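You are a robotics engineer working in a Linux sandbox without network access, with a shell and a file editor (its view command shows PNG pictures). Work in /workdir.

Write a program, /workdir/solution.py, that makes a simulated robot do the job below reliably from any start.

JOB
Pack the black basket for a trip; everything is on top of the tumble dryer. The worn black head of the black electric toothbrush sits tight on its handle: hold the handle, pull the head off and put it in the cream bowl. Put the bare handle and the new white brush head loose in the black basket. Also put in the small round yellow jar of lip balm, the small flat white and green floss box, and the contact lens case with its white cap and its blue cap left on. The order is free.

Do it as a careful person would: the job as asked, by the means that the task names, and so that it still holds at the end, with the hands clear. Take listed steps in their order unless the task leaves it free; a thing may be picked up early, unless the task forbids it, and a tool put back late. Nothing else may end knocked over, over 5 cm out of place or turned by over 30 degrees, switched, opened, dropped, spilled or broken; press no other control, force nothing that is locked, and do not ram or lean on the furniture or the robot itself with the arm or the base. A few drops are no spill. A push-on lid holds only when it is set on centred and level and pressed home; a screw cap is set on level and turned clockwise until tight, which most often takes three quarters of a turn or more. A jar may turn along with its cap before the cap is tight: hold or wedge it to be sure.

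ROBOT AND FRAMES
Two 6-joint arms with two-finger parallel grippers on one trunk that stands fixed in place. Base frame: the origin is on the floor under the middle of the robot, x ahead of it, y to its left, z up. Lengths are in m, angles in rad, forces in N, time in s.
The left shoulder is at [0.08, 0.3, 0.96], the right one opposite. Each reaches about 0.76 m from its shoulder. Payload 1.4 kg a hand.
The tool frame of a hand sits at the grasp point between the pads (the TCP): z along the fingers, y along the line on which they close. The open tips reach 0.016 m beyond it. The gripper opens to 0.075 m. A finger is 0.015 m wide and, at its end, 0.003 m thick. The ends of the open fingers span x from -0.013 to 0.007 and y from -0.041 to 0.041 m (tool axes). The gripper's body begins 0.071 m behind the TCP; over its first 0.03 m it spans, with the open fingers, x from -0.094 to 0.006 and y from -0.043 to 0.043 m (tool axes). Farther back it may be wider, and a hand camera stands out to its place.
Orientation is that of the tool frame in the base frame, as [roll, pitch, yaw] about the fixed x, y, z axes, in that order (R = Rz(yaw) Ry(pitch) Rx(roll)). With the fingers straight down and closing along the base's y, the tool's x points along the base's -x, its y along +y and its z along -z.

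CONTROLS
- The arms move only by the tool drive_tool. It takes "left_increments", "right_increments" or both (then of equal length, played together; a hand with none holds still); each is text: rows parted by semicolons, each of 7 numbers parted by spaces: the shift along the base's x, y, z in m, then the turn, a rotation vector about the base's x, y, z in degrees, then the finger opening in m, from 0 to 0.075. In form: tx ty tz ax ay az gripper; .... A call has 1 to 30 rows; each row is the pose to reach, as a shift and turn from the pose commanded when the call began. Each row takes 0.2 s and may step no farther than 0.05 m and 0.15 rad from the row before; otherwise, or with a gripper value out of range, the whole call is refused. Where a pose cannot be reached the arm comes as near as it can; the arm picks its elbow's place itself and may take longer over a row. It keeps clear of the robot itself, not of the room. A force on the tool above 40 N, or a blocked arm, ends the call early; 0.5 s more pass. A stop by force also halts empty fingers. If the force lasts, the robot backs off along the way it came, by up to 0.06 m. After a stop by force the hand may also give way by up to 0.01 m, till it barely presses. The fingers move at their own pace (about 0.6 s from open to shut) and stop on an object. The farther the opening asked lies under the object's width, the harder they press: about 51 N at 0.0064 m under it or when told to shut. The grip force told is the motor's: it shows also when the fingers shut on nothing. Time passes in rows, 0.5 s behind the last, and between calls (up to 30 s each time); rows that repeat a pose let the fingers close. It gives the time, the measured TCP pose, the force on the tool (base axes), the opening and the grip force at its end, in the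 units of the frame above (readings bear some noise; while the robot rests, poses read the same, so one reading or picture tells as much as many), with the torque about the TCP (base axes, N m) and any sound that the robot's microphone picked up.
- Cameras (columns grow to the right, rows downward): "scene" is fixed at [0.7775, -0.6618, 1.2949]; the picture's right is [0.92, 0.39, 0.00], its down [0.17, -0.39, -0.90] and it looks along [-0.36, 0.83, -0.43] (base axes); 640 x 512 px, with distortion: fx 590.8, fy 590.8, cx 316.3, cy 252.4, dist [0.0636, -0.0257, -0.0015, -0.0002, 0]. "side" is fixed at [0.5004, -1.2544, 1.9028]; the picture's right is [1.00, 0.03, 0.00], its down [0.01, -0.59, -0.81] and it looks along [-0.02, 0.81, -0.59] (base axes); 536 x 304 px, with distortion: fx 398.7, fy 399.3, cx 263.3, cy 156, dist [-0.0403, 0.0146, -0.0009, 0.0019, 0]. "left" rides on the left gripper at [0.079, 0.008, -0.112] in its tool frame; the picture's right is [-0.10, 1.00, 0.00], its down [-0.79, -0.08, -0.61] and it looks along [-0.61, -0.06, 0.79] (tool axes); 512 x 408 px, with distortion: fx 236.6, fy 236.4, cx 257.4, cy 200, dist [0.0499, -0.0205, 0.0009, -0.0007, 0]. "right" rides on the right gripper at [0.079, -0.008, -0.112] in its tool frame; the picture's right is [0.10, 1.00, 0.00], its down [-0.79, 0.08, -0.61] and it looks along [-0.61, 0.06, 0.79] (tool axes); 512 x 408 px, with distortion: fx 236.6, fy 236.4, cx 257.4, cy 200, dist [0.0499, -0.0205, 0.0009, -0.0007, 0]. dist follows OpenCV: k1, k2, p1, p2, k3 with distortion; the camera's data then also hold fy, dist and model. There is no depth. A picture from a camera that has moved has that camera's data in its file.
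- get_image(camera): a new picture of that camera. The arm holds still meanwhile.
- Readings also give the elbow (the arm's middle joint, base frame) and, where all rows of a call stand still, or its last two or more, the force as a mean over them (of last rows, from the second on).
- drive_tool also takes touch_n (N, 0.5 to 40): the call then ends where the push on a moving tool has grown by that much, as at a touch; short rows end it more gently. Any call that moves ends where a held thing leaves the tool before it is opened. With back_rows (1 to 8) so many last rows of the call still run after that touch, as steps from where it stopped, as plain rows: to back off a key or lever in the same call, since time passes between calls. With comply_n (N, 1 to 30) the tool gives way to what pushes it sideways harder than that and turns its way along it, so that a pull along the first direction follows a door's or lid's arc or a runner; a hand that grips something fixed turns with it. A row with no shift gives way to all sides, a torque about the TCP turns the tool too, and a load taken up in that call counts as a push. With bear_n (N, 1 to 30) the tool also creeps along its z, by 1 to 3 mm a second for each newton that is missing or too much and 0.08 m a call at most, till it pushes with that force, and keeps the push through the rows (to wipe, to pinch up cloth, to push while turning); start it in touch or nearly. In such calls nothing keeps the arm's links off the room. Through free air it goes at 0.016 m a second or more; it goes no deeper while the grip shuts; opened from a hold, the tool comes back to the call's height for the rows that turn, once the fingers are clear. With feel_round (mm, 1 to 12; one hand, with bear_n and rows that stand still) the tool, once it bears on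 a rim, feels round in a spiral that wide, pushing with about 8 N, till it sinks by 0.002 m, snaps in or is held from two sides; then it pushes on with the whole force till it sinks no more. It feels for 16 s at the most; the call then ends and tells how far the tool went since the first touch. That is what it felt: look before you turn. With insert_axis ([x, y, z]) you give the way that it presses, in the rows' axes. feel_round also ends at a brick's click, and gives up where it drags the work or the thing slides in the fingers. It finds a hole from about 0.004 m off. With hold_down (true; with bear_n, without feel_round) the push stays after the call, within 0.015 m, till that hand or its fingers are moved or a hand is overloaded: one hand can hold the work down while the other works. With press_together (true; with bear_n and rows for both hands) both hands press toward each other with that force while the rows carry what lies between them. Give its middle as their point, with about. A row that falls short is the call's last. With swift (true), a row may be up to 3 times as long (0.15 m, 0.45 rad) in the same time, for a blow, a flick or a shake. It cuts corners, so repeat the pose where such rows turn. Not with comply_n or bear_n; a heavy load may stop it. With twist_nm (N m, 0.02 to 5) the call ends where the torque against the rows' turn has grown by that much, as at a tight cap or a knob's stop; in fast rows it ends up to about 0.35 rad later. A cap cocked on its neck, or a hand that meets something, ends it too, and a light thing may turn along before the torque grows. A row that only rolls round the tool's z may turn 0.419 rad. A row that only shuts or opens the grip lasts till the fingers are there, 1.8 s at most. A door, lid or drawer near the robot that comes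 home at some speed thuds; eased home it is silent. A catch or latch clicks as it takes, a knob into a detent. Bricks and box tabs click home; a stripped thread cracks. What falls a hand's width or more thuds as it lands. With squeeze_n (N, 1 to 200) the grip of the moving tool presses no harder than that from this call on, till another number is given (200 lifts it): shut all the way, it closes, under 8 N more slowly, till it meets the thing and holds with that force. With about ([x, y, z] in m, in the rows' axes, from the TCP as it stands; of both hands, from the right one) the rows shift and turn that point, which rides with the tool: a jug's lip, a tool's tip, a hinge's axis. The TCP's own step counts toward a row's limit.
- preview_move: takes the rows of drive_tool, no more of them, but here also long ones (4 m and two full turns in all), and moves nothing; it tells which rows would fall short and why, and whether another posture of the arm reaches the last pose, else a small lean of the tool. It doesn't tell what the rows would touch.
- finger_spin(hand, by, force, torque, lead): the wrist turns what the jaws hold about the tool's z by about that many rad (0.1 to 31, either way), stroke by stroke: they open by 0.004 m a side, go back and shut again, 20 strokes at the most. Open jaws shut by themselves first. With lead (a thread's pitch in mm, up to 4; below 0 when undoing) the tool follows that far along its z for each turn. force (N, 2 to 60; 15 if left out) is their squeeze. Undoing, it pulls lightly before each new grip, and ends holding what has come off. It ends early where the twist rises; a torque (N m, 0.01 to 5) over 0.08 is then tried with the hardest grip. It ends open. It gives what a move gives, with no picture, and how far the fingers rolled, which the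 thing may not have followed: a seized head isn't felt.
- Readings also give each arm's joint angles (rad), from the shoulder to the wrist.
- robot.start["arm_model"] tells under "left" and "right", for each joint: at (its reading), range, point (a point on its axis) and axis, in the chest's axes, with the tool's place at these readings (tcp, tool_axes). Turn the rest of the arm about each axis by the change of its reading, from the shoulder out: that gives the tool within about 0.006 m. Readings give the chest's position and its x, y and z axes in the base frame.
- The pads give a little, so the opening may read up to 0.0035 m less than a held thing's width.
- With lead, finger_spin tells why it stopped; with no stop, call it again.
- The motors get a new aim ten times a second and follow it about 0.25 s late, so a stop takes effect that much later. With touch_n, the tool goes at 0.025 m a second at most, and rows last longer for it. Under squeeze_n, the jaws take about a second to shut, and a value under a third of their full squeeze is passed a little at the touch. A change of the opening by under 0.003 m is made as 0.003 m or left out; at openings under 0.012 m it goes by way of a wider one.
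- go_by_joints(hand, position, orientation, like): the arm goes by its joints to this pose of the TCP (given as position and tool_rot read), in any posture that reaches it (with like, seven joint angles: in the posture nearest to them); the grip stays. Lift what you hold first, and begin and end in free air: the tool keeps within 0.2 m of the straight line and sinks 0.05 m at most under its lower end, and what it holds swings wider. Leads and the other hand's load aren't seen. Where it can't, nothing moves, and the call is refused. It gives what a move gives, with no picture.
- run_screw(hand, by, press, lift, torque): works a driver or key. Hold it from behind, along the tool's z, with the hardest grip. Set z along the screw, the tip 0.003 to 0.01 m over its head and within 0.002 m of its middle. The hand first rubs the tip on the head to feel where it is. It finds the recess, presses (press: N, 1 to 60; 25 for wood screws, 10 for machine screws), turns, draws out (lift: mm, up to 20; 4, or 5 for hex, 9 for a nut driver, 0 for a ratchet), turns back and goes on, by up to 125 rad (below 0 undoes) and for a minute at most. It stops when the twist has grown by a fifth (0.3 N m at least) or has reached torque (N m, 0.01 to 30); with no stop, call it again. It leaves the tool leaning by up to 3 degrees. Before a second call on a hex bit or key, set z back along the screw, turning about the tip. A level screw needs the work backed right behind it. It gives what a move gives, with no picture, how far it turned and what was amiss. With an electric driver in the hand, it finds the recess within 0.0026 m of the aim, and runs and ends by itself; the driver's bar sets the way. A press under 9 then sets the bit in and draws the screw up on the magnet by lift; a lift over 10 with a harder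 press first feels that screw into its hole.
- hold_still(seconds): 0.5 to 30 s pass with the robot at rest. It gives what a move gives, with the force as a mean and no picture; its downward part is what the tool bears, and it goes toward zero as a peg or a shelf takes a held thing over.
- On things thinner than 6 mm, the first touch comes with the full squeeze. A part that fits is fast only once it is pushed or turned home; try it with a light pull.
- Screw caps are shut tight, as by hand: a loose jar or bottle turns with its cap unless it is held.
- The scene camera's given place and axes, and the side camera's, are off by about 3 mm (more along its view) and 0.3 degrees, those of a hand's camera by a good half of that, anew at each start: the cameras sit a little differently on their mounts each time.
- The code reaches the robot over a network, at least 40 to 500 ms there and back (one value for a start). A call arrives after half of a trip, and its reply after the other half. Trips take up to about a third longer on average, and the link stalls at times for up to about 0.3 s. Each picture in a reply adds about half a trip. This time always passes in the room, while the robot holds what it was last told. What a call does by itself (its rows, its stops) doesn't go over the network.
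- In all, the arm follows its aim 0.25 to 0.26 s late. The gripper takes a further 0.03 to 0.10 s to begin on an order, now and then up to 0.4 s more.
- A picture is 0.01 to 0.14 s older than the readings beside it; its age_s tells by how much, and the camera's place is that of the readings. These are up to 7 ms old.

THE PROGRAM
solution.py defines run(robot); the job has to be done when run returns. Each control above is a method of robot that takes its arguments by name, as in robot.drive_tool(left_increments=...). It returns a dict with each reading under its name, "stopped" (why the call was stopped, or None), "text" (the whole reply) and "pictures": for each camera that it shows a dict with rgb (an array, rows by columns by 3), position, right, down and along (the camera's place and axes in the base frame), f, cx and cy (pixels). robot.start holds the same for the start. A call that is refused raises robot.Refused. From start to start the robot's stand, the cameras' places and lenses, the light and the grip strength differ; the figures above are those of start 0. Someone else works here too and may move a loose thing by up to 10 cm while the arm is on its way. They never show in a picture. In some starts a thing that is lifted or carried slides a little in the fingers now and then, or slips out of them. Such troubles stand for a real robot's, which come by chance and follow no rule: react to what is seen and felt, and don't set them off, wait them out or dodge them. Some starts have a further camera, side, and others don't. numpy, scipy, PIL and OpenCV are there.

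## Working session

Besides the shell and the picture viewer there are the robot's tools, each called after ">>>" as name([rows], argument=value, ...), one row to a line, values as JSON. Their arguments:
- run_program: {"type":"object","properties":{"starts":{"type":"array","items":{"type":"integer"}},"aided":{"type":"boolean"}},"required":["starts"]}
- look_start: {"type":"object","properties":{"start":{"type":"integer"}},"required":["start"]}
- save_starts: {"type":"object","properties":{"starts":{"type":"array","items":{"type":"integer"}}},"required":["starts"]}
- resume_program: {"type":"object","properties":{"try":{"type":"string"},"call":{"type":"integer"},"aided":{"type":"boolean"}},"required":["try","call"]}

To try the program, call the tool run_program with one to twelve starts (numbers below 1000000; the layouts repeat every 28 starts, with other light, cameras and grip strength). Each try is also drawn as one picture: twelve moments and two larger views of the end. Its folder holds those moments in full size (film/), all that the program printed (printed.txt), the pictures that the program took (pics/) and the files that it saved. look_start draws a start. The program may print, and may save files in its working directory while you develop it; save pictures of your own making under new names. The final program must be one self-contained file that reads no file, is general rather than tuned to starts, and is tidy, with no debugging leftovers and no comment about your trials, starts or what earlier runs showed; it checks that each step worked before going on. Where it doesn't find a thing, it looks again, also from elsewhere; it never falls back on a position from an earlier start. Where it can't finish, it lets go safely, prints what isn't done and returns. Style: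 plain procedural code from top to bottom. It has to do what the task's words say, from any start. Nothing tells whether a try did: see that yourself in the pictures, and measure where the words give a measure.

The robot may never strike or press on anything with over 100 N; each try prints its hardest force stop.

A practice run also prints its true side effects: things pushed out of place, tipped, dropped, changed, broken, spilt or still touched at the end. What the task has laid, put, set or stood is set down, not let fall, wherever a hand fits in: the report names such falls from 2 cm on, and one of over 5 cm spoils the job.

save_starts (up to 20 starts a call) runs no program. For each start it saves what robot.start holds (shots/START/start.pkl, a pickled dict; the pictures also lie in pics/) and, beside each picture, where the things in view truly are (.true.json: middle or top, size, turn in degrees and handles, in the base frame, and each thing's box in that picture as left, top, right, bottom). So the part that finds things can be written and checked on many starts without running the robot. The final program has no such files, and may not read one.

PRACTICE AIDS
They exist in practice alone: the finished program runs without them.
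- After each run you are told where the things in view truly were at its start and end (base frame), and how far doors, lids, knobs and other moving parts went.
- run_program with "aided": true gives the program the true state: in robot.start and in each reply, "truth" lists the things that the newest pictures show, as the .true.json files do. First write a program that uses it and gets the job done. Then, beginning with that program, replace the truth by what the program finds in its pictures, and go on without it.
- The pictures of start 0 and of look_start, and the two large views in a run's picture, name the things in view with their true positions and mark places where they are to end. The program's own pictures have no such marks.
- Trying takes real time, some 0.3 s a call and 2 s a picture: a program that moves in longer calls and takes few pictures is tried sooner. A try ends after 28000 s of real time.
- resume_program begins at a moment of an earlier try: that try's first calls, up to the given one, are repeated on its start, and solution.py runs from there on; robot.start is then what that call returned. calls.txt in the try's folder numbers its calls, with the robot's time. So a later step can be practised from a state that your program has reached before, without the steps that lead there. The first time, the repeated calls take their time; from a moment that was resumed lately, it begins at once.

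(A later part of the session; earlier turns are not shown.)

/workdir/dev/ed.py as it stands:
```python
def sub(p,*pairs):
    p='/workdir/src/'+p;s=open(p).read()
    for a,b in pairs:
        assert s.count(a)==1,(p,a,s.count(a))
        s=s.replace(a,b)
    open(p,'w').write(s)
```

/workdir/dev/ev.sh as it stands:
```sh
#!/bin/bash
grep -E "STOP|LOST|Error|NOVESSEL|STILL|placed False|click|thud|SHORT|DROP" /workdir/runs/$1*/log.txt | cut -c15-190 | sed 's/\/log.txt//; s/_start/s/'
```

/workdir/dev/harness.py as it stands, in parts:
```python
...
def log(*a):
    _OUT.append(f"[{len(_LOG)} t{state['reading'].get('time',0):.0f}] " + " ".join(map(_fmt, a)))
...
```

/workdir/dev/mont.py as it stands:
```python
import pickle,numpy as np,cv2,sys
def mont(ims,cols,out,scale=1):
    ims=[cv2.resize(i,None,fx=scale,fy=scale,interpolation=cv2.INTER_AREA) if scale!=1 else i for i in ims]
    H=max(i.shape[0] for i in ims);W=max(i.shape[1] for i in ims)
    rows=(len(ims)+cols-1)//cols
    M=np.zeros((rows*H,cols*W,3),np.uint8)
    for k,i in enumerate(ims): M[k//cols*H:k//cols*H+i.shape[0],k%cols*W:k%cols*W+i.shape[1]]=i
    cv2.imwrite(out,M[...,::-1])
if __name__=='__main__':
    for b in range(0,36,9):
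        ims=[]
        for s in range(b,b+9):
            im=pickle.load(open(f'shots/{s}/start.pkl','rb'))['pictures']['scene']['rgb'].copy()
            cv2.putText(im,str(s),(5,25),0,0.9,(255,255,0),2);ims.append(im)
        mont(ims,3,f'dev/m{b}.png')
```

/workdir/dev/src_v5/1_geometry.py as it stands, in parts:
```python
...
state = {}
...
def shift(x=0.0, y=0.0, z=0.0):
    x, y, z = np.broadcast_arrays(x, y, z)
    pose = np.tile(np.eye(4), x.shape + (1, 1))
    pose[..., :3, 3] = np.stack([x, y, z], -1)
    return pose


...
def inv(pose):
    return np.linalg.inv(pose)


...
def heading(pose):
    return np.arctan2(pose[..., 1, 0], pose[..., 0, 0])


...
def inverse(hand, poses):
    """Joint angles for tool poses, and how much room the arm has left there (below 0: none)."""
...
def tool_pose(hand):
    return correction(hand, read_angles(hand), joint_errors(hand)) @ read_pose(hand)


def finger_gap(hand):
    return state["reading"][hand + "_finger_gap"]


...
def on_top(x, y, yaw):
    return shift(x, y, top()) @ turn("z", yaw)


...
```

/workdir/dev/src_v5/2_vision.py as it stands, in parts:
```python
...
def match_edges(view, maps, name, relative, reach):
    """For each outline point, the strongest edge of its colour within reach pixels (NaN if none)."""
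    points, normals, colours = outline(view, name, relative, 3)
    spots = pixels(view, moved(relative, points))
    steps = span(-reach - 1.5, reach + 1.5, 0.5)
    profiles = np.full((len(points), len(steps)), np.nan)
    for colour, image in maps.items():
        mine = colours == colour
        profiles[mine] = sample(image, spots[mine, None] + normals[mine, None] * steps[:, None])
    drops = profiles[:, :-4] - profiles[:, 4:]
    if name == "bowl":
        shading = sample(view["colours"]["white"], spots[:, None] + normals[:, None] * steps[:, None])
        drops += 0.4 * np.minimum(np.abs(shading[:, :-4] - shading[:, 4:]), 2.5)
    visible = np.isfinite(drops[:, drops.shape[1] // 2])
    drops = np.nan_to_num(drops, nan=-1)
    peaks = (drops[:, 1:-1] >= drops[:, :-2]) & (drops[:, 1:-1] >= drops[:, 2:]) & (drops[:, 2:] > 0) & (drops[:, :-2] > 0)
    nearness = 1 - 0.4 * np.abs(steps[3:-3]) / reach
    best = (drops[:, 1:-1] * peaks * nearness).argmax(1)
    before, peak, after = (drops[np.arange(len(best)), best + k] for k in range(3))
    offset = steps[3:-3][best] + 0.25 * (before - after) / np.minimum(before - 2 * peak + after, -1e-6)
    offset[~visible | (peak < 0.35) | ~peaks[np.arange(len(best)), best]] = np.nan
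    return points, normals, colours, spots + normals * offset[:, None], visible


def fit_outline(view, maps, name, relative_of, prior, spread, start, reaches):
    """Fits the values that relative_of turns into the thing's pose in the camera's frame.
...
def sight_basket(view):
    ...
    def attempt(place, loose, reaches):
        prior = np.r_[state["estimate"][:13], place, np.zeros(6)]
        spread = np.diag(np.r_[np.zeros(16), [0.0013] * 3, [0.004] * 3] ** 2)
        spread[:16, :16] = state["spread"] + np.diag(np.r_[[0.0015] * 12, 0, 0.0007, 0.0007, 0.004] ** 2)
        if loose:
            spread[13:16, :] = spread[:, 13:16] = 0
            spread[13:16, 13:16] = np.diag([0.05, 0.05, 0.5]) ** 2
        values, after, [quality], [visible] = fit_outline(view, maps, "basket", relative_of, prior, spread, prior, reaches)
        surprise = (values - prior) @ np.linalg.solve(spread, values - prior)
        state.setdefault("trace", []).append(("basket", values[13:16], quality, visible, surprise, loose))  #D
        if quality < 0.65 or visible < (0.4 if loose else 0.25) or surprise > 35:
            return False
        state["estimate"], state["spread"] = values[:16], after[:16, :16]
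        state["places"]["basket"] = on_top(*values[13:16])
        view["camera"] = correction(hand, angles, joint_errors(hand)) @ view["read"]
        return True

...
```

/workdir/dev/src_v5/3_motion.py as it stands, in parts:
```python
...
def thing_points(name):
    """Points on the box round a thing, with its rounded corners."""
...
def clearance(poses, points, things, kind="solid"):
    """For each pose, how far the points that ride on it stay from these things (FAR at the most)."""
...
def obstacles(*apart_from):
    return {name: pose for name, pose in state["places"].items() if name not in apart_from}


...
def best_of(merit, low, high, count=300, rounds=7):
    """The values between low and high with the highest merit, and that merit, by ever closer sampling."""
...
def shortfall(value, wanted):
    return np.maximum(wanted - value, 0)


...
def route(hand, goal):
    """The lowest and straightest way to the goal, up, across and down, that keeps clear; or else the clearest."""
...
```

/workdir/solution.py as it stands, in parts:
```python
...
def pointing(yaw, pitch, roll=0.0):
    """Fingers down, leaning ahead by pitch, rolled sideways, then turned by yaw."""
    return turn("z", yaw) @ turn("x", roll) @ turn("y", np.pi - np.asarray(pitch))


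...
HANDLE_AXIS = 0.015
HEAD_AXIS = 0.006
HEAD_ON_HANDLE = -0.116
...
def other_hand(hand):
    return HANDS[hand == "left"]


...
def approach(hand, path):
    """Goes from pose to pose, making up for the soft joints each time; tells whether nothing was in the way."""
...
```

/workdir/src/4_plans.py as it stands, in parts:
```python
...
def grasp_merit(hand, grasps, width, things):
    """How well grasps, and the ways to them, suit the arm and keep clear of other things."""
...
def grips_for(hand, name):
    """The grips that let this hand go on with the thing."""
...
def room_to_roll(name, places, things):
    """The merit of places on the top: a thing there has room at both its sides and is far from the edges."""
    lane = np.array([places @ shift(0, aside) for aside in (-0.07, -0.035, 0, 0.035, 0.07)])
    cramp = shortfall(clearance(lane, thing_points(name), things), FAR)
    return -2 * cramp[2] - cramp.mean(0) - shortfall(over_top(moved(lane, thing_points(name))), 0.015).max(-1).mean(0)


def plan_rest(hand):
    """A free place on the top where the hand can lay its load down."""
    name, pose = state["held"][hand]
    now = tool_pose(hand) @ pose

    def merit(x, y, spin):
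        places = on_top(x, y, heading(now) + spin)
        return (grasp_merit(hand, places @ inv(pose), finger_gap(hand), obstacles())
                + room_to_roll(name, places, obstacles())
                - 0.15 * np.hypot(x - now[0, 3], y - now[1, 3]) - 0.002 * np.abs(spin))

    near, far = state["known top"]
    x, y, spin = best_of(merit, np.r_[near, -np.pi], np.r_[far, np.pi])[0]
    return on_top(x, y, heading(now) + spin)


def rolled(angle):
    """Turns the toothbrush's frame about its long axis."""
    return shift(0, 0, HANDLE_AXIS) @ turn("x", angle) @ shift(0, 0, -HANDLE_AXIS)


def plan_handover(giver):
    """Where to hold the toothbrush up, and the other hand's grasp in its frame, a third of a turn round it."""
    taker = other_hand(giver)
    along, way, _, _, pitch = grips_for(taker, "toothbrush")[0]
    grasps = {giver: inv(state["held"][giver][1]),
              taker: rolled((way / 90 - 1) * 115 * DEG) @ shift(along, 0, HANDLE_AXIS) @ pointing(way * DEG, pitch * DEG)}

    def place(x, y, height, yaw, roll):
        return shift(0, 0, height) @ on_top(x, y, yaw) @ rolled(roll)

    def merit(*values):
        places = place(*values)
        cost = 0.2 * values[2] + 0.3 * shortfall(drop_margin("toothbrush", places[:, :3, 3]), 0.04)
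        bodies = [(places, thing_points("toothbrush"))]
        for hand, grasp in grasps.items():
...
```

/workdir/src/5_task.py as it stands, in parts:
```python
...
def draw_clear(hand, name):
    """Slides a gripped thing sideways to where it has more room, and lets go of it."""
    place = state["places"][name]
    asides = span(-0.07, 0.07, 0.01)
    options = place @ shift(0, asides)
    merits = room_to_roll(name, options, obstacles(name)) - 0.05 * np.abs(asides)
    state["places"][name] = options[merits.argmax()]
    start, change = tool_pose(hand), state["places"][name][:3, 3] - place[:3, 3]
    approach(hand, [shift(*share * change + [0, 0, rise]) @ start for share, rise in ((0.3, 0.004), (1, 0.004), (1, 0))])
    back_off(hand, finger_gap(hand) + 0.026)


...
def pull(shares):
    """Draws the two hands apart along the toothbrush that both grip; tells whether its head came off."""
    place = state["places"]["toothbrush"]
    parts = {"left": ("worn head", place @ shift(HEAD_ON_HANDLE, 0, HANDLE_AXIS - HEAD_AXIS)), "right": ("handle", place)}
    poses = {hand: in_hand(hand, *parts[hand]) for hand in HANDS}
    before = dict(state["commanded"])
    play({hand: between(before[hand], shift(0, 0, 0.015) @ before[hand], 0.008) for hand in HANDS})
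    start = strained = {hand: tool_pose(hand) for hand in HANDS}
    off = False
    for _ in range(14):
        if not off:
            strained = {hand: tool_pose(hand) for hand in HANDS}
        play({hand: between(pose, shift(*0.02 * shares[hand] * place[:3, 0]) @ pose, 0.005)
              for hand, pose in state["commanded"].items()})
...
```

```bash
cd /workdir && dev/ev.sh 021; grep -A40 "pull plan" runs/021_start38/log.txt | cut -c1-190;  grep -A12 "DROP handle" runs/021_start38/log.txt | cut -c1-190
```

```text
021s36:[123 t187] STOP row 5 (left hand): the held thing left the tool; the commanded p
021s36:[123 t187] HEARD heard: click
021s36:[124 t192] LOST toothbrush <0.465,0.171,0.930|-0,33,0>
021s36:[176 t281] DROP worn head <0.356,0.302,0.926|-100,23,-3>
021s36:[179 t284] LOST worn head <0.356,0.301,0.927|-100,23,-2>
021s36:[194 t308] DROP handle <0.458,0.187,0.933|24,44,12>
021s36:[197 t312] LOST handle <0.460,0.189,0.941|25,45,13>
021s37:[161 t259] DROP worn head <0.445,0.235,0.901|-54,15,11>
021s37:[164 t262] LOST worn head <0.446,0.236,0.902|-54,15,11>
021s37:[166 t267] DROP handle <0.390,0.051,0.917|76,39,-8>
021s37:[167 t267] HEARD heard: thud
021s37:[169 t271] LOST handle <0.393,0.054,0.925|75,40,-9>
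021s38:[160 t243] DROP worn head <0.429,0.331,0.909|-67,29,11>
021s38:[161 t243] HEARD heard: thud
021s38:[163 t246] LOST worn head <0.430,0.332,0.909|-66,29,11>
021s38:[165 t252] DROP handle <0.316,0.123,0.936|82,38,-2>
021s38:[166 t252] HEARD heard: thud, thud
021s38:[167 t253] HEARD heard: click, click
021s38:[168 t255] LOST handle <0.319,0.125,0.942|82,39,-3>
[132 t203] pull plan [0.3374,0.2274] [-98.,18.,39.,-3.] 0.0000
[132 t203] travel right 21 margin -0.0084 top 0.9655
[136 t215] set down toothbrush (-0.145,0.145,0.000|-99,t0) [0.0004,0.0002,-0.0081] 0.0180
[138 t216] peek right  |baske 4,4,1 |bowl 12,14 ||held tooth -2,-1,8 y-176 t1/89 foot0.846
[142 t220] down True 0.0052 miss [-0.0004,-0.0006,-0.0048] [4.7, 5.6, 4.6] press 0.0071
[144 t220] peek right  |baske 4,4,1 |bowl 12,14
[145 t222] gap 0.0274 59.6
[145 t222] grasp toothbrush left <0.352,0.332,0.867|-98,18,0>
[145 t222] travel left 18 margin 0.0080 top 1.02
[147 t226] look left  |baske 4,3,1 |tooth -3,9,4
[150 t230] down True -0.0007 miss [-0.0008,-0.0014,0.0007] [0.8, 1.5, 3.5] press 0.0054
[152 t230] peek left  |baske 4,3,1 |bowl 12,14
[153 t232] gap 0.0098 59.4
[155 t234] pull [0.007,-0.003,0.,-0.011,-0.033,-0.001] [0.011,-0.001,-0.001,0.009,0.024,-0.002] 0.0095 0.0272 False
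[156 t236] pull [0.018,-0.005,0.002,-0.019,-0.075,-0.005] [0.023,-0.004,0.001,0.009,0.047,0.002] 0.0095 0.0272 False
[157 t237] pull [0.028,-0.006,0.003,-0.02,-0.122,-0.005] [0.034,-0.004,0.006,0.012,0.083,0.007] 0.0095 0.0272 False
[158 t238] pull [0.038,-0.006,0.005,-0.021,-0.163,-0.008] [0.045,-0.005,0.011,0.017,0.116,0.013] 0.0095 0.0269 False
[159 t238] HEARD heard: pop
[159 t240] pull [0.009,-0.004,0.002,-0.015,-0.036,-0.004] [0.09,-0.,0.004,0.004,0.036,0.] 0.0095 0.0269 True
[159 t240] plan worn head left [0.0017,-0.001,0.0173] [-44.,45.,2.,10.] 0.0049
[159 t240] travel left 15 margin 0.0008 top 0.9425
[160 t243] DROP worn head <0.429,0.331,0.909|-67,29,11>
[161 t243] HEARD heard: thud
[163 t246] LOST worn head <0.430,0.332,0.909|-66,29,11>
[163 t246] travel left 14 margin 0.0100 top 1.02
[164 t250] travel right 26 margin 0.0030 top 1.005
[165 t252] DROP handle <0.316,0.123,0.936|82,38,-2>
[166 t252] HEARD heard: thud, thud
[167 t253] HEARD heard: click, click
[168 t255] LOST handle <0.319,0.125,0.942|82,39,-3>
[168 t255] travel right 23 margin 0.0100 top 1.02
[169 t261] travel left 11 margin 0.0100 top 1.015
[171 t264] look left  |baske 2,4,1 |bowl -1,8
[171 t264] travel left 9 margin 0.0100 top 1.04
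[173 t266] look left  |baske 2,4,1 |bowl 3,12 |worn  -4,10,-178
[173 t266] travel left 8 margin 0.0100 top 1.034
[175 t269] look left  |baske 1,5,1 |bowl -4,9
[175 t269] travel left 10 margin 0.0100 top 1.011
[177 t272] look left  |baske 1,6,1 |mug 12,2 |bowl -1,11 |worn  -5,8,-178
[177 t272] travel left 10 margin 0.0100 top 1.04
[179 t275] look left  |baske 1,6,1 |bowl -5,7
[165 t252] DROP handle <0.316,0.123,0.936|82,38,-2>
[166 t252] HEARD heard: thud, thud
[167 t253] HEARD heard: click, click
[168 t255] LOST handle <0.319,0.125,0.942|82,39,-3>
[168 t255] travel right 23 margin 0.0100 top 1.02
[169 t261] travel left 11 margin 0.0100 top 1.015
[171 t264] look left  |baske 2,4,1 |bowl -1,8
[171 t264] travel left 9 margin 0.0100 top 1.04
[173 t266] look left  |baske 2,4,1 |bowl 3,12 |worn  -4,10,-178
[173 t266] travel left 8 margin 0.0100 top 1.034
[175 t269] look left  |baske 1,5,1 |bowl -4,9
[175 t269] travel left 10 margin 0.0100 top 1.011
[177 t272] look left  |baske 1,6,1 |mug 12,2 |bowl -1,11 |worn  -5,8,-178
```

```bash
cd /workdir/dev && cat t8.py | head -40; cat lib.py | head -40
```

```text
from lib import *
np.set_printoptions(suppress=True,linewidth=160,precision=3)
DEG=S.DEG
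S.log=lambda *a:print(*[np.round(x,3) if isinstance(x,(float,np.ndarray)) else x for x in a])
def load(run,key):
    d=glob.glob(f'/workdir/runs/{run}*')[0]
    st,L=pickle.load(open(d+'/log.pkl','rb'))
    i=int([l for l in open(d+'/log.txt') if key in l][0].split()[0][1:])
    S.state.clear();S.state.update(pickle.loads(pickle.dumps(L[i][3])));S.state['reading']=L[i-1][2]
    return i
def show_pull(place,grasps,shares):
    th=S.obstacles();b=S.state['places']['basket'][:2,3]
    for h,off in (('left',S.HEAD_ON_HANDLE),('right',0)):
        st=np.array([place@S.shift(p*S.PULL*shares[h],0,0.015) for p in (0,.5,.75,1)])
        print('   ',h,'rel',((st@S.shift(off))[[0,2],:2,3]-b).ravel(),'room',S.inverse(h,st@grasps[h])[1],'free',S.clearance(st@grasps[h],S.hand_points(.02),th))
    sp=S.apart((S.inv(grasps['left'])@grasps['right'])[None],S.hand_points(0.04),S.hand_points(0.03))
    print('    spacing',sp,'gm',*[S.grasp_merit(h,(place@grasps[h])[None],S.PULL_GRIPS[h][3]+.015,th) for h in S.HANDS],'carrier',S.grasp_merit('right',(place@S.inv(S.state['held']['right'][1]))[None],.027,th))
if __name__=='__main__':
  for run in sys.argv[1:]:
    load(run,'pull plan');print(run,S.state['places']['basket'][:2,3],np.array(S.state['known top']).ravel()-np.tile(S.state['places']['basket'][:2,3],2))
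    S.state['held']['right']=('toothbrush',S.inv(S.shift(.014,0,.013)@S.pointing(np.pi,32*DEG)))
    kt=S.state['known top'];by=S.state['places']['basket'][1,3]
    bo=S.best_of
    for side in 'LR':
        def b2(m,lo,hi,*a):
            lo,hi=lo.copy(),hi.copy()
            if side=='L': lo[1]=by
            else: hi[1]=by
            return bo(m,lo,hi,*a)
        S.best_of=b2;t=time.time();show_pull(*S.plan_pull('right'));print('    %.1fs'%(time.time()-t))
    S.best_of=bo
import glob,types,pickle,numpy as np,cv2,sys,time
src=''.join(open(f).read() for f in sorted(glob.glob('/workdir/src/[0-9]_*.py')))
open('/workdir/dev/_all.py','w').write(src)
sys.path.insert(0,'/workdir/dev')
import _all as S
from mont import mont
def truth_poses(truth):
    t={x['name']:x for x in truth};o={}
    def put(n,k,dy):
        if k in t and 'centre' in t[k]: o[n]=(t[k]['centre'][0],t[k]['centre'][1],np.radians(t[k]['yaw']+dy),t[k]['centre'][2])
    put('basket','black brush basket',0);put('bowl','lather bowl',0);put('mug','tooth mug',0);put('lip balm','lip balm jar',0);put('floss','sealed floss box',90);put('toothbrush','electric toothbrush',90);put('new head','new brush head',180);put('worn head','worn brush head',90)
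    if 'white lens case cap' in t and 'blue lens case cap' in t:
        a,b=np.array(t['white lens case cap']['centre']),np.array(t['blue lens case cap']['centre']);o['lens case']=(*(a+b)[:2]/2,np.arctan2(*(b-a)[1::-1]),(a+b)[2]/2)
    return o
def show(view,poses,k=1.5,g=.7,col=(255,0,0)):
    im=cv2.resize((255*(view['lens']['rgb']/255.)**g).astype(np.uint8),None,fx=k,fy=k,interpolation=cv2.INTER_CUBIC)
    for n,T in poses:
        rel=S.inv(view['camera'])@T;p,_,_=S.outline(view,n,rel,3)
        for u in (S.pixels(view,S.moved(rel,p))+.5)*k: cv2.circle(im,(int(u[0]),int(u[1])),1,col,-1)
    return im
```

```bash
cd /workdir/dev && cat > t11.py <<'E'
from lib import *
np.set_printoptions(suppress=True,linewidth=160,precision=3)
DEG=S.DEG
S.log=lambda *a:None
def load(run):
    d=glob.glob(f'/workdir/runs/{run}*')[0]
    st,L=pickle.load(open(d+'/log.pkl','rb'))
    i=max(k for k in range(len(L)) if L[k][3]['held'].get('right',('',))[0]=='handle' and 'worn head' in L[k][3]['packed'] and 'left' not in L[k][3]['held'] and k<[j for j in range(len(L)) if 'worn head' in L[j][3]['packed']][0]+9)
    S.state.clear();S.state.update(pickle.loads(pickle.dumps(L[i][3])));S.state['reading']=L[i-1][2]
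def rest(hand,w):
    name, pose = S.state["held"][hand]
    now = S.tool_pose(hand) @ pose
    def parts(x, y, spin):
        places = S.on_top(x, y, S.heading(now) + spin)
        half=S.on_top((x+now[0,3])/2,(y+now[1,3])/2,S.heading(now)+spin/2)
        return np.array([S.grasp_merit(hand, places @ S.inv(pose), S.finger_gap(hand), S.obstacles()),
                 S.room_to_roll(name, places, S.obstacles()),
                - 0.15 * np.hypot(x - now[0, 3], y - now[1, 3]) - 0.002 * np.abs(spin),
                - w*S.shortfall(S.clearance(half,S.thing_points(name),S.obstacles()),0.01)])
    near, far = S.state["known top"]
    v = S.best_of(lambda *a:parts(*a).sum(0), np.r_[near, -np.pi], np.r_[far, np.pi])[0]
    P=S.on_top(v[0],v[1],S.heading(now)+v[2]);G=P@S.inv(pose)
    path,m=S.route(hand,S.shift(0,0,.025)@G)
    print('  w',w,'now',now[:2,3],'to',v[:2],round(S.heading(P)/DEG),parts(*np.repeat(v[:,None],2,1))[:,0],'room',S.inverse(hand,G)[1].round(3),'route top',path[:,2,3].max().round(3),round(m,3))
if __name__=='__main__':
  for run in sys.argv[1:]:
    load(run);print(run)
    for w in (0,1,3): rest('right',w)
E
python t11.py 020_start27 020_start32 020_start35 020_start33 020_start34 018_start25
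```

```text
020_start27
  w 0 now [ 0.435 -0.05 ] to [ 0.44  -0.052] 180 [-0.    -0.006 -0.001  0.   ] room 0.838 route top 0.891 0.007
  w 1 now [ 0.435 -0.05 ] to [ 0.44  -0.052] 180 [-0.    -0.006 -0.001 -0.   ] room 0.838 route top 0.891 0.007
  w 3 now [ 0.435 -0.05 ] to [ 0.44  -0.052] 180 [-0.    -0.006 -0.001 -0.   ] room 0.838 route top 0.891 0.007
020_start32
  w 0 now [ 0.447 -0.065] to [ 0.445 -0.064] 180 [-0.   -0.01 -0.    0.  ] room 0.926 route top 0.891 0.007
  w 1 now [ 0.447 -0.065] to [ 0.445 -0.064] 180 [-0.   -0.01 -0.   -0.  ] room 0.926 route top 0.891 0.007
  w 3 now [ 0.447 -0.065] to [ 0.445 -0.064] 180 [-0.   -0.01 -0.   -0.  ] room 0.926 route top 0.891 0.007
020_start35
  w 0 now [ 0.444 -0.051] to [ 0.445 -0.051] -179 [-0.    -0.009 -0.     0.   ] room 0.957 route top 0.892 0.009
  w 1 now [ 0.444 -0.051] to [ 0.445 -0.051] -179 [-0.    -0.009 -0.    -0.   ] room 0.957 route top 0.892 0.009
  w 3 now [ 0.444 -0.051] to [ 0.445 -0.051] -179 [-0.    -0.009 -0.    -0.   ] room 0.957 route top 0.892 0.009
020_start33
  w 0 now [0.469 0.208] to [0.467 0.206] -144 [-0.    -0.005 -0.001  0.   ] room 0.155 route top 0.889 0.003
  w 1 now [0.469 0.208] to [0.466 0.208] -143 [-0.    -0.005 -0.001 -0.   ] room 0.153 route top 0.889 0.003
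  w 3 now [0.469 0.208] to [0.466 0.208] -143 [-0.    -0.005 -0.001 -0.   ] room 0.153 route top 0.889 0.003
020_start34
  w 0 now [0.506 0.14 ] to [0.506 0.142] -158 [-0.    -0.007 -0.     0.   ] room 0.152 route top 0.892 0.003
  w 1 now [0.506 0.14 ] to [0.51  0.138] -159 [-0.    -0.007 -0.001 -0.   ] room 0.15 route top 0.892 0.003
  w 3 now [0.506 0.14 ] to [0.51  0.138] -159 [-0.    -0.007 -0.001 -0.   ] room 0.15 route top 0.892 0.003
018_start25
  w 0 now [ 0.452 -0.085] to [ 0.452 -0.083] -180 [-0.    -0.009 -0.     0.   ] room 1.087 route top 0.89 0.007
  w 1 now [ 0.452 -0.085] to [ 0.452 -0.083] -180 [-0.    -0.009 -0.    -0.   ] room 1.087 route top 0.89 0.007
  w 3 now [ 0.452 -0.085] to [ 0.452 -0.083] -180 [-0.    -0.009 -0.    -0.   ] room 1.087 route top 0.89 0.007
```

```bash
cd /workdir/dev && python - <<'E'
s=open('t11.py').read()
a=s.index("    i=max(k");b=s.index("    S.state.clear()")
s=s[:a]+"""    T=open(d+'/log.txt').read().splitlines();k=[j for j,l in enumerate(T) if 'set down handle' in l][0]
    i=int([l for l in T[:k] if 'travel right' in l][-1].split()[0][1:])-1
"""+s[b:]
s=s.replace("L[i-1][2]","L[i][2]")
open('t11.py','w').write(s)
E
python t11.py 020_start27 020_start32 020_start35 020_start33 020_start34 018_start25
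```

```text
020_start27
  w 0 now [0.324 0.125] to [ 0.44  -0.051] -180 [-0.    -0.006 -0.034  0.   ] room 0.844 route top 1.005 0.003
  w 1 now [0.324 0.125] to [0.402 0.273] -112 [-0.001 -0.019 -0.025 -0.   ] room 0.151 route top 0.9 0.001
  w 3 now [0.324 0.125] to [0.404 0.272] -113 [-0.002 -0.018 -0.026 -0.   ] room 0.149 route top 0.9 0.001
020_start32
  w 0 now [0.325 0.123] to [ 0.452 -0.065] 179 [-0.    -0.01  -0.037  0.   ] room 0.929 route top 0.989 0.001
  w 1 now [0.325 0.123] to [0.41  0.252] -117 [-0.001 -0.022 -0.024 -0.   ] room 0.148 route top 0.944 0.001
  w 3 now [0.325 0.123] to [0.412 0.251] -119 [-0.001 -0.022 -0.024 -0.   ] room 0.144 route top 0.914 0.0
020_start35
  w 0 now [0.334 0.131] to [ 0.449 -0.052] 179 [-0.    -0.009 -0.035  0.   ] room 0.942 route top 0.988 0.0
  w 1 now [0.334 0.131] to [0.399 0.258] -109 [-0.005 -0.022 -0.022 -0.   ] room 0.152 route top 0.913 0.003
  w 3 now [0.334 0.131] to [0.401 0.258] -110 [-0.006 -0.021 -0.022 -0.   ] room 0.141 route top 0.913 0.003
020_start33
  w 0 now [0.329 0.102] to [0.467 0.203] -146 [-0.    -0.005 -0.027  0.   ] room 0.158 route top 0.903 0.003
  w 1 now [0.329 0.102] to [0.458 0.212] -141 [-0.    -0.005 -0.027 -0.   ] room 0.171 route top 0.889 0.0
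  w 3 now [0.329 0.102] to [0.471 0.199] -147 [-0.    -0.005 -0.027 -0.   ] room 0.151 route top 0.903 0.003
020_start34
  w 0 now [0.388 0.059] to [0.505 0.14 ] -160 [-0.    -0.008 -0.023  0.   ] room 0.15 route top 0.899 0.003
  w 1 now [0.388 0.059] to [0.492 0.12 ] -173 [-0.   -0.01 -0.02 -0.  ] room 0.149 route top 0.899 0.002
  w 3 now [0.388 0.059] to [0.492 0.12 ] -173 [-0.   -0.01 -0.02 -0.  ] room 0.149 route top 0.899 0.002
018_start25
  w 0 now [ 0.413 -0.147] to [ 0.448 -0.089] 179 [-0.    -0.01  -0.015  0.   ] room 1.093 route top 0.911 0.002
  w 1 now [ 0.413 -0.147] to [ 0.448 -0.089] 179 [-0.    -0.01  -0.015 -0.   ] room 1.093 route top 0.911 0.002
  w 3 now [ 0.413 -0.147] to [ 0.448 -0.089] 179 [-0.    -0.01  -0.015 -0.   ] room 1.093 route top 0.911 0.002
```

```bash
cd /workdir/dev && python - <<'E'
from ed import sub
sub('4_plans.py',
('"""A free place on the top where the hand can lay its load down."""','"""A free place on the top where the hand can lay its load down, without lifting it over something."""'),
("""        places = on_top(x, y, heading(now) + spin)
        return (grasp_merit""","""        places = on_top(x, y, heading(now) + spin)
        halfway = on_top((x + now[0, 3]) / 2, (y + now[1, 3]) / 2, heading(now) + spin / 2)
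        return (grasp_merit"""),
("""                + room_to_roll(name, places, obstacles())
""","""                + room_to_roll(name, places, obstacles())
                - shortfall(clearance(halfway, thing_points(name), obstacles()), 0.01)
"""),
("""    taker = other_hand(giver)
    along, way, _, _, pitch = grips_for(taker, "toothbrush")[0]
    grasps = {giver: inv(state["held"][giver][1]),
              taker: rolled((way / 90 - 1) * 115 * DEG) @ shift(along, 0, HANDLE_AXIS) @ pointing(way * DEG, pitch * DEG)}
""","""    taker = other_hand(giver)
    along, way, _, _, pitch = grips_for(taker, "toothbrush")[0]
    from_above = shift(along, 0, HANDLE_AXIS) @ pointing(way * DEG, pitch * DEG)
    grasps = {giver: inv(state["held"][giver][1]), taker: rolled((way / 90 - 1) * 115 * DEG) @ from_above}
"""))
sub('2_vision.py',
("""    peaks = (drops[:, 1:-1] >= drops[:, :-2]) & (drops[:, 1:-1] >= drops[:, 2:]) & (drops[:, 2:] > 0) & (drops[:, :-2] > 0)
""","""    beside = np.array([drops[:, :-2], drops[:, 2:]])
    peaks = (drops[:, 1:-1] >= beside.max(0)) & (beside.min(0) > 0)
"""),
("""        values, after, [quality], [visible] = fit_outline(view, maps, "basket", relative_of, prior, spread, prior, reaches)
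""","""        values, after, [quality], [visible] = fit_outline(view, maps, "basket", relative_of,
                                                          prior, spread, prior, reaches)
"""))
sub('5_task.py',
("""    approach(hand, [shift(*share * change + [0, 0, rise]) @ start for share, rise in ((0.3, 0.004), (1, 0.004), (1, 0))])
""","""    approach(hand, [shift(*step) @ start for step in (0.3 * change + [0, 0, 0.004], change + [0, 0, 0.004], change)])
"""),
("""    parts = {"left": ("worn head", place @ shift(HEAD_ON_HANDLE, 0, HANDLE_AXIS - HEAD_AXIS)), "right": ("handle", place)}
""","""    parts = {"left": ("worn head", place @ shift(HEAD_ON_HANDLE, 0, HANDLE_AXIS - HEAD_AXIS)),
             "right": ("handle", place)}
"""))
E
cd /workdir && python dev/build.py final && awk 'length>120{print FILENAME": "FNR": "length}' solution.py; python dev/build.py; grep -A30 "LOST toothbrush" runs/021_start36/log.txt | cut -c1-170 | head -24
```

```text
1619 lines
1700 lines
[124 t192] LOST toothbrush <0.465,0.171,0.930|-0,33,0>
[124 t192] travel left 9 margin 0.0100 top 0.9929
[126 t195] look left  |baske 3,-2,0 |bowl 5,0 |tooth 3,-0,0
[126 t195] pick toothbrush -0.0082 -inf
[126 t195] grasp toothbrush left <0.455,0.171,0.865|0,34,-0>
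[126 t195] travel left 10 margin 0.0093 top 0.9952
[128 t199] look left  |baske 3,-2,0 |mug 8,-7 |bowl 4,-1 |tooth 4,-1,0
[131 t202] down True 0.0011 miss [0.0015,-0.0001,-0.0011] [-6.7, 2.8, 4.0] press 0.0035
[133 t203] peek left  |baske 3,-2,0 |bowl 4,-1
[134 t205] gap 0.0273 59.2
[134 t205] handover plan [0.4163,-0.1061,0.1395] [-55.,-29.]
[134 t205] travel left 21 margin -0.0014 top 1.004
[135 t211] travel right 26 margin 0.0030 top 1.016
[141 t223] peek right  |baske 3,-2,0 |bowl 4,-1 ||held tooth 7,0,5 y-1 t29/87 foot0.969
[142 t225] handover gap 0.0269
[144 t229] travel left 20 margin 0.0021 top 1.042
[145 t234] pull plan [0.3447,0.1958] [-101.,22.,40.,-4.] 0.0000
[145 t234] travel right 23 margin -0.0124 top 0.9908
[150 t247] set down toothbrush (-0.137,0.168,0.000|-101,t0) [-0.0022,-0.0028,-0.0079] 0.0076
[152 t248] peek right  |baske 3,-2,0 |bowl 4,-1 ||held tooth 2,-4,-4 y-178 t1/89 foot0.855
[156 t252] down True 0.0032 miss [-0.0006,0.0004,-0.0028] [5.3, 3.1, 5.3] press 0.0021
[158 t253] peek right  |baske 3,-2,0 |bowl 4,-1
[159 t255] gap 0.0269 59
[159 t255] grasp toothbrush left <0.367,0.304,0.865|-101,22,0>
```

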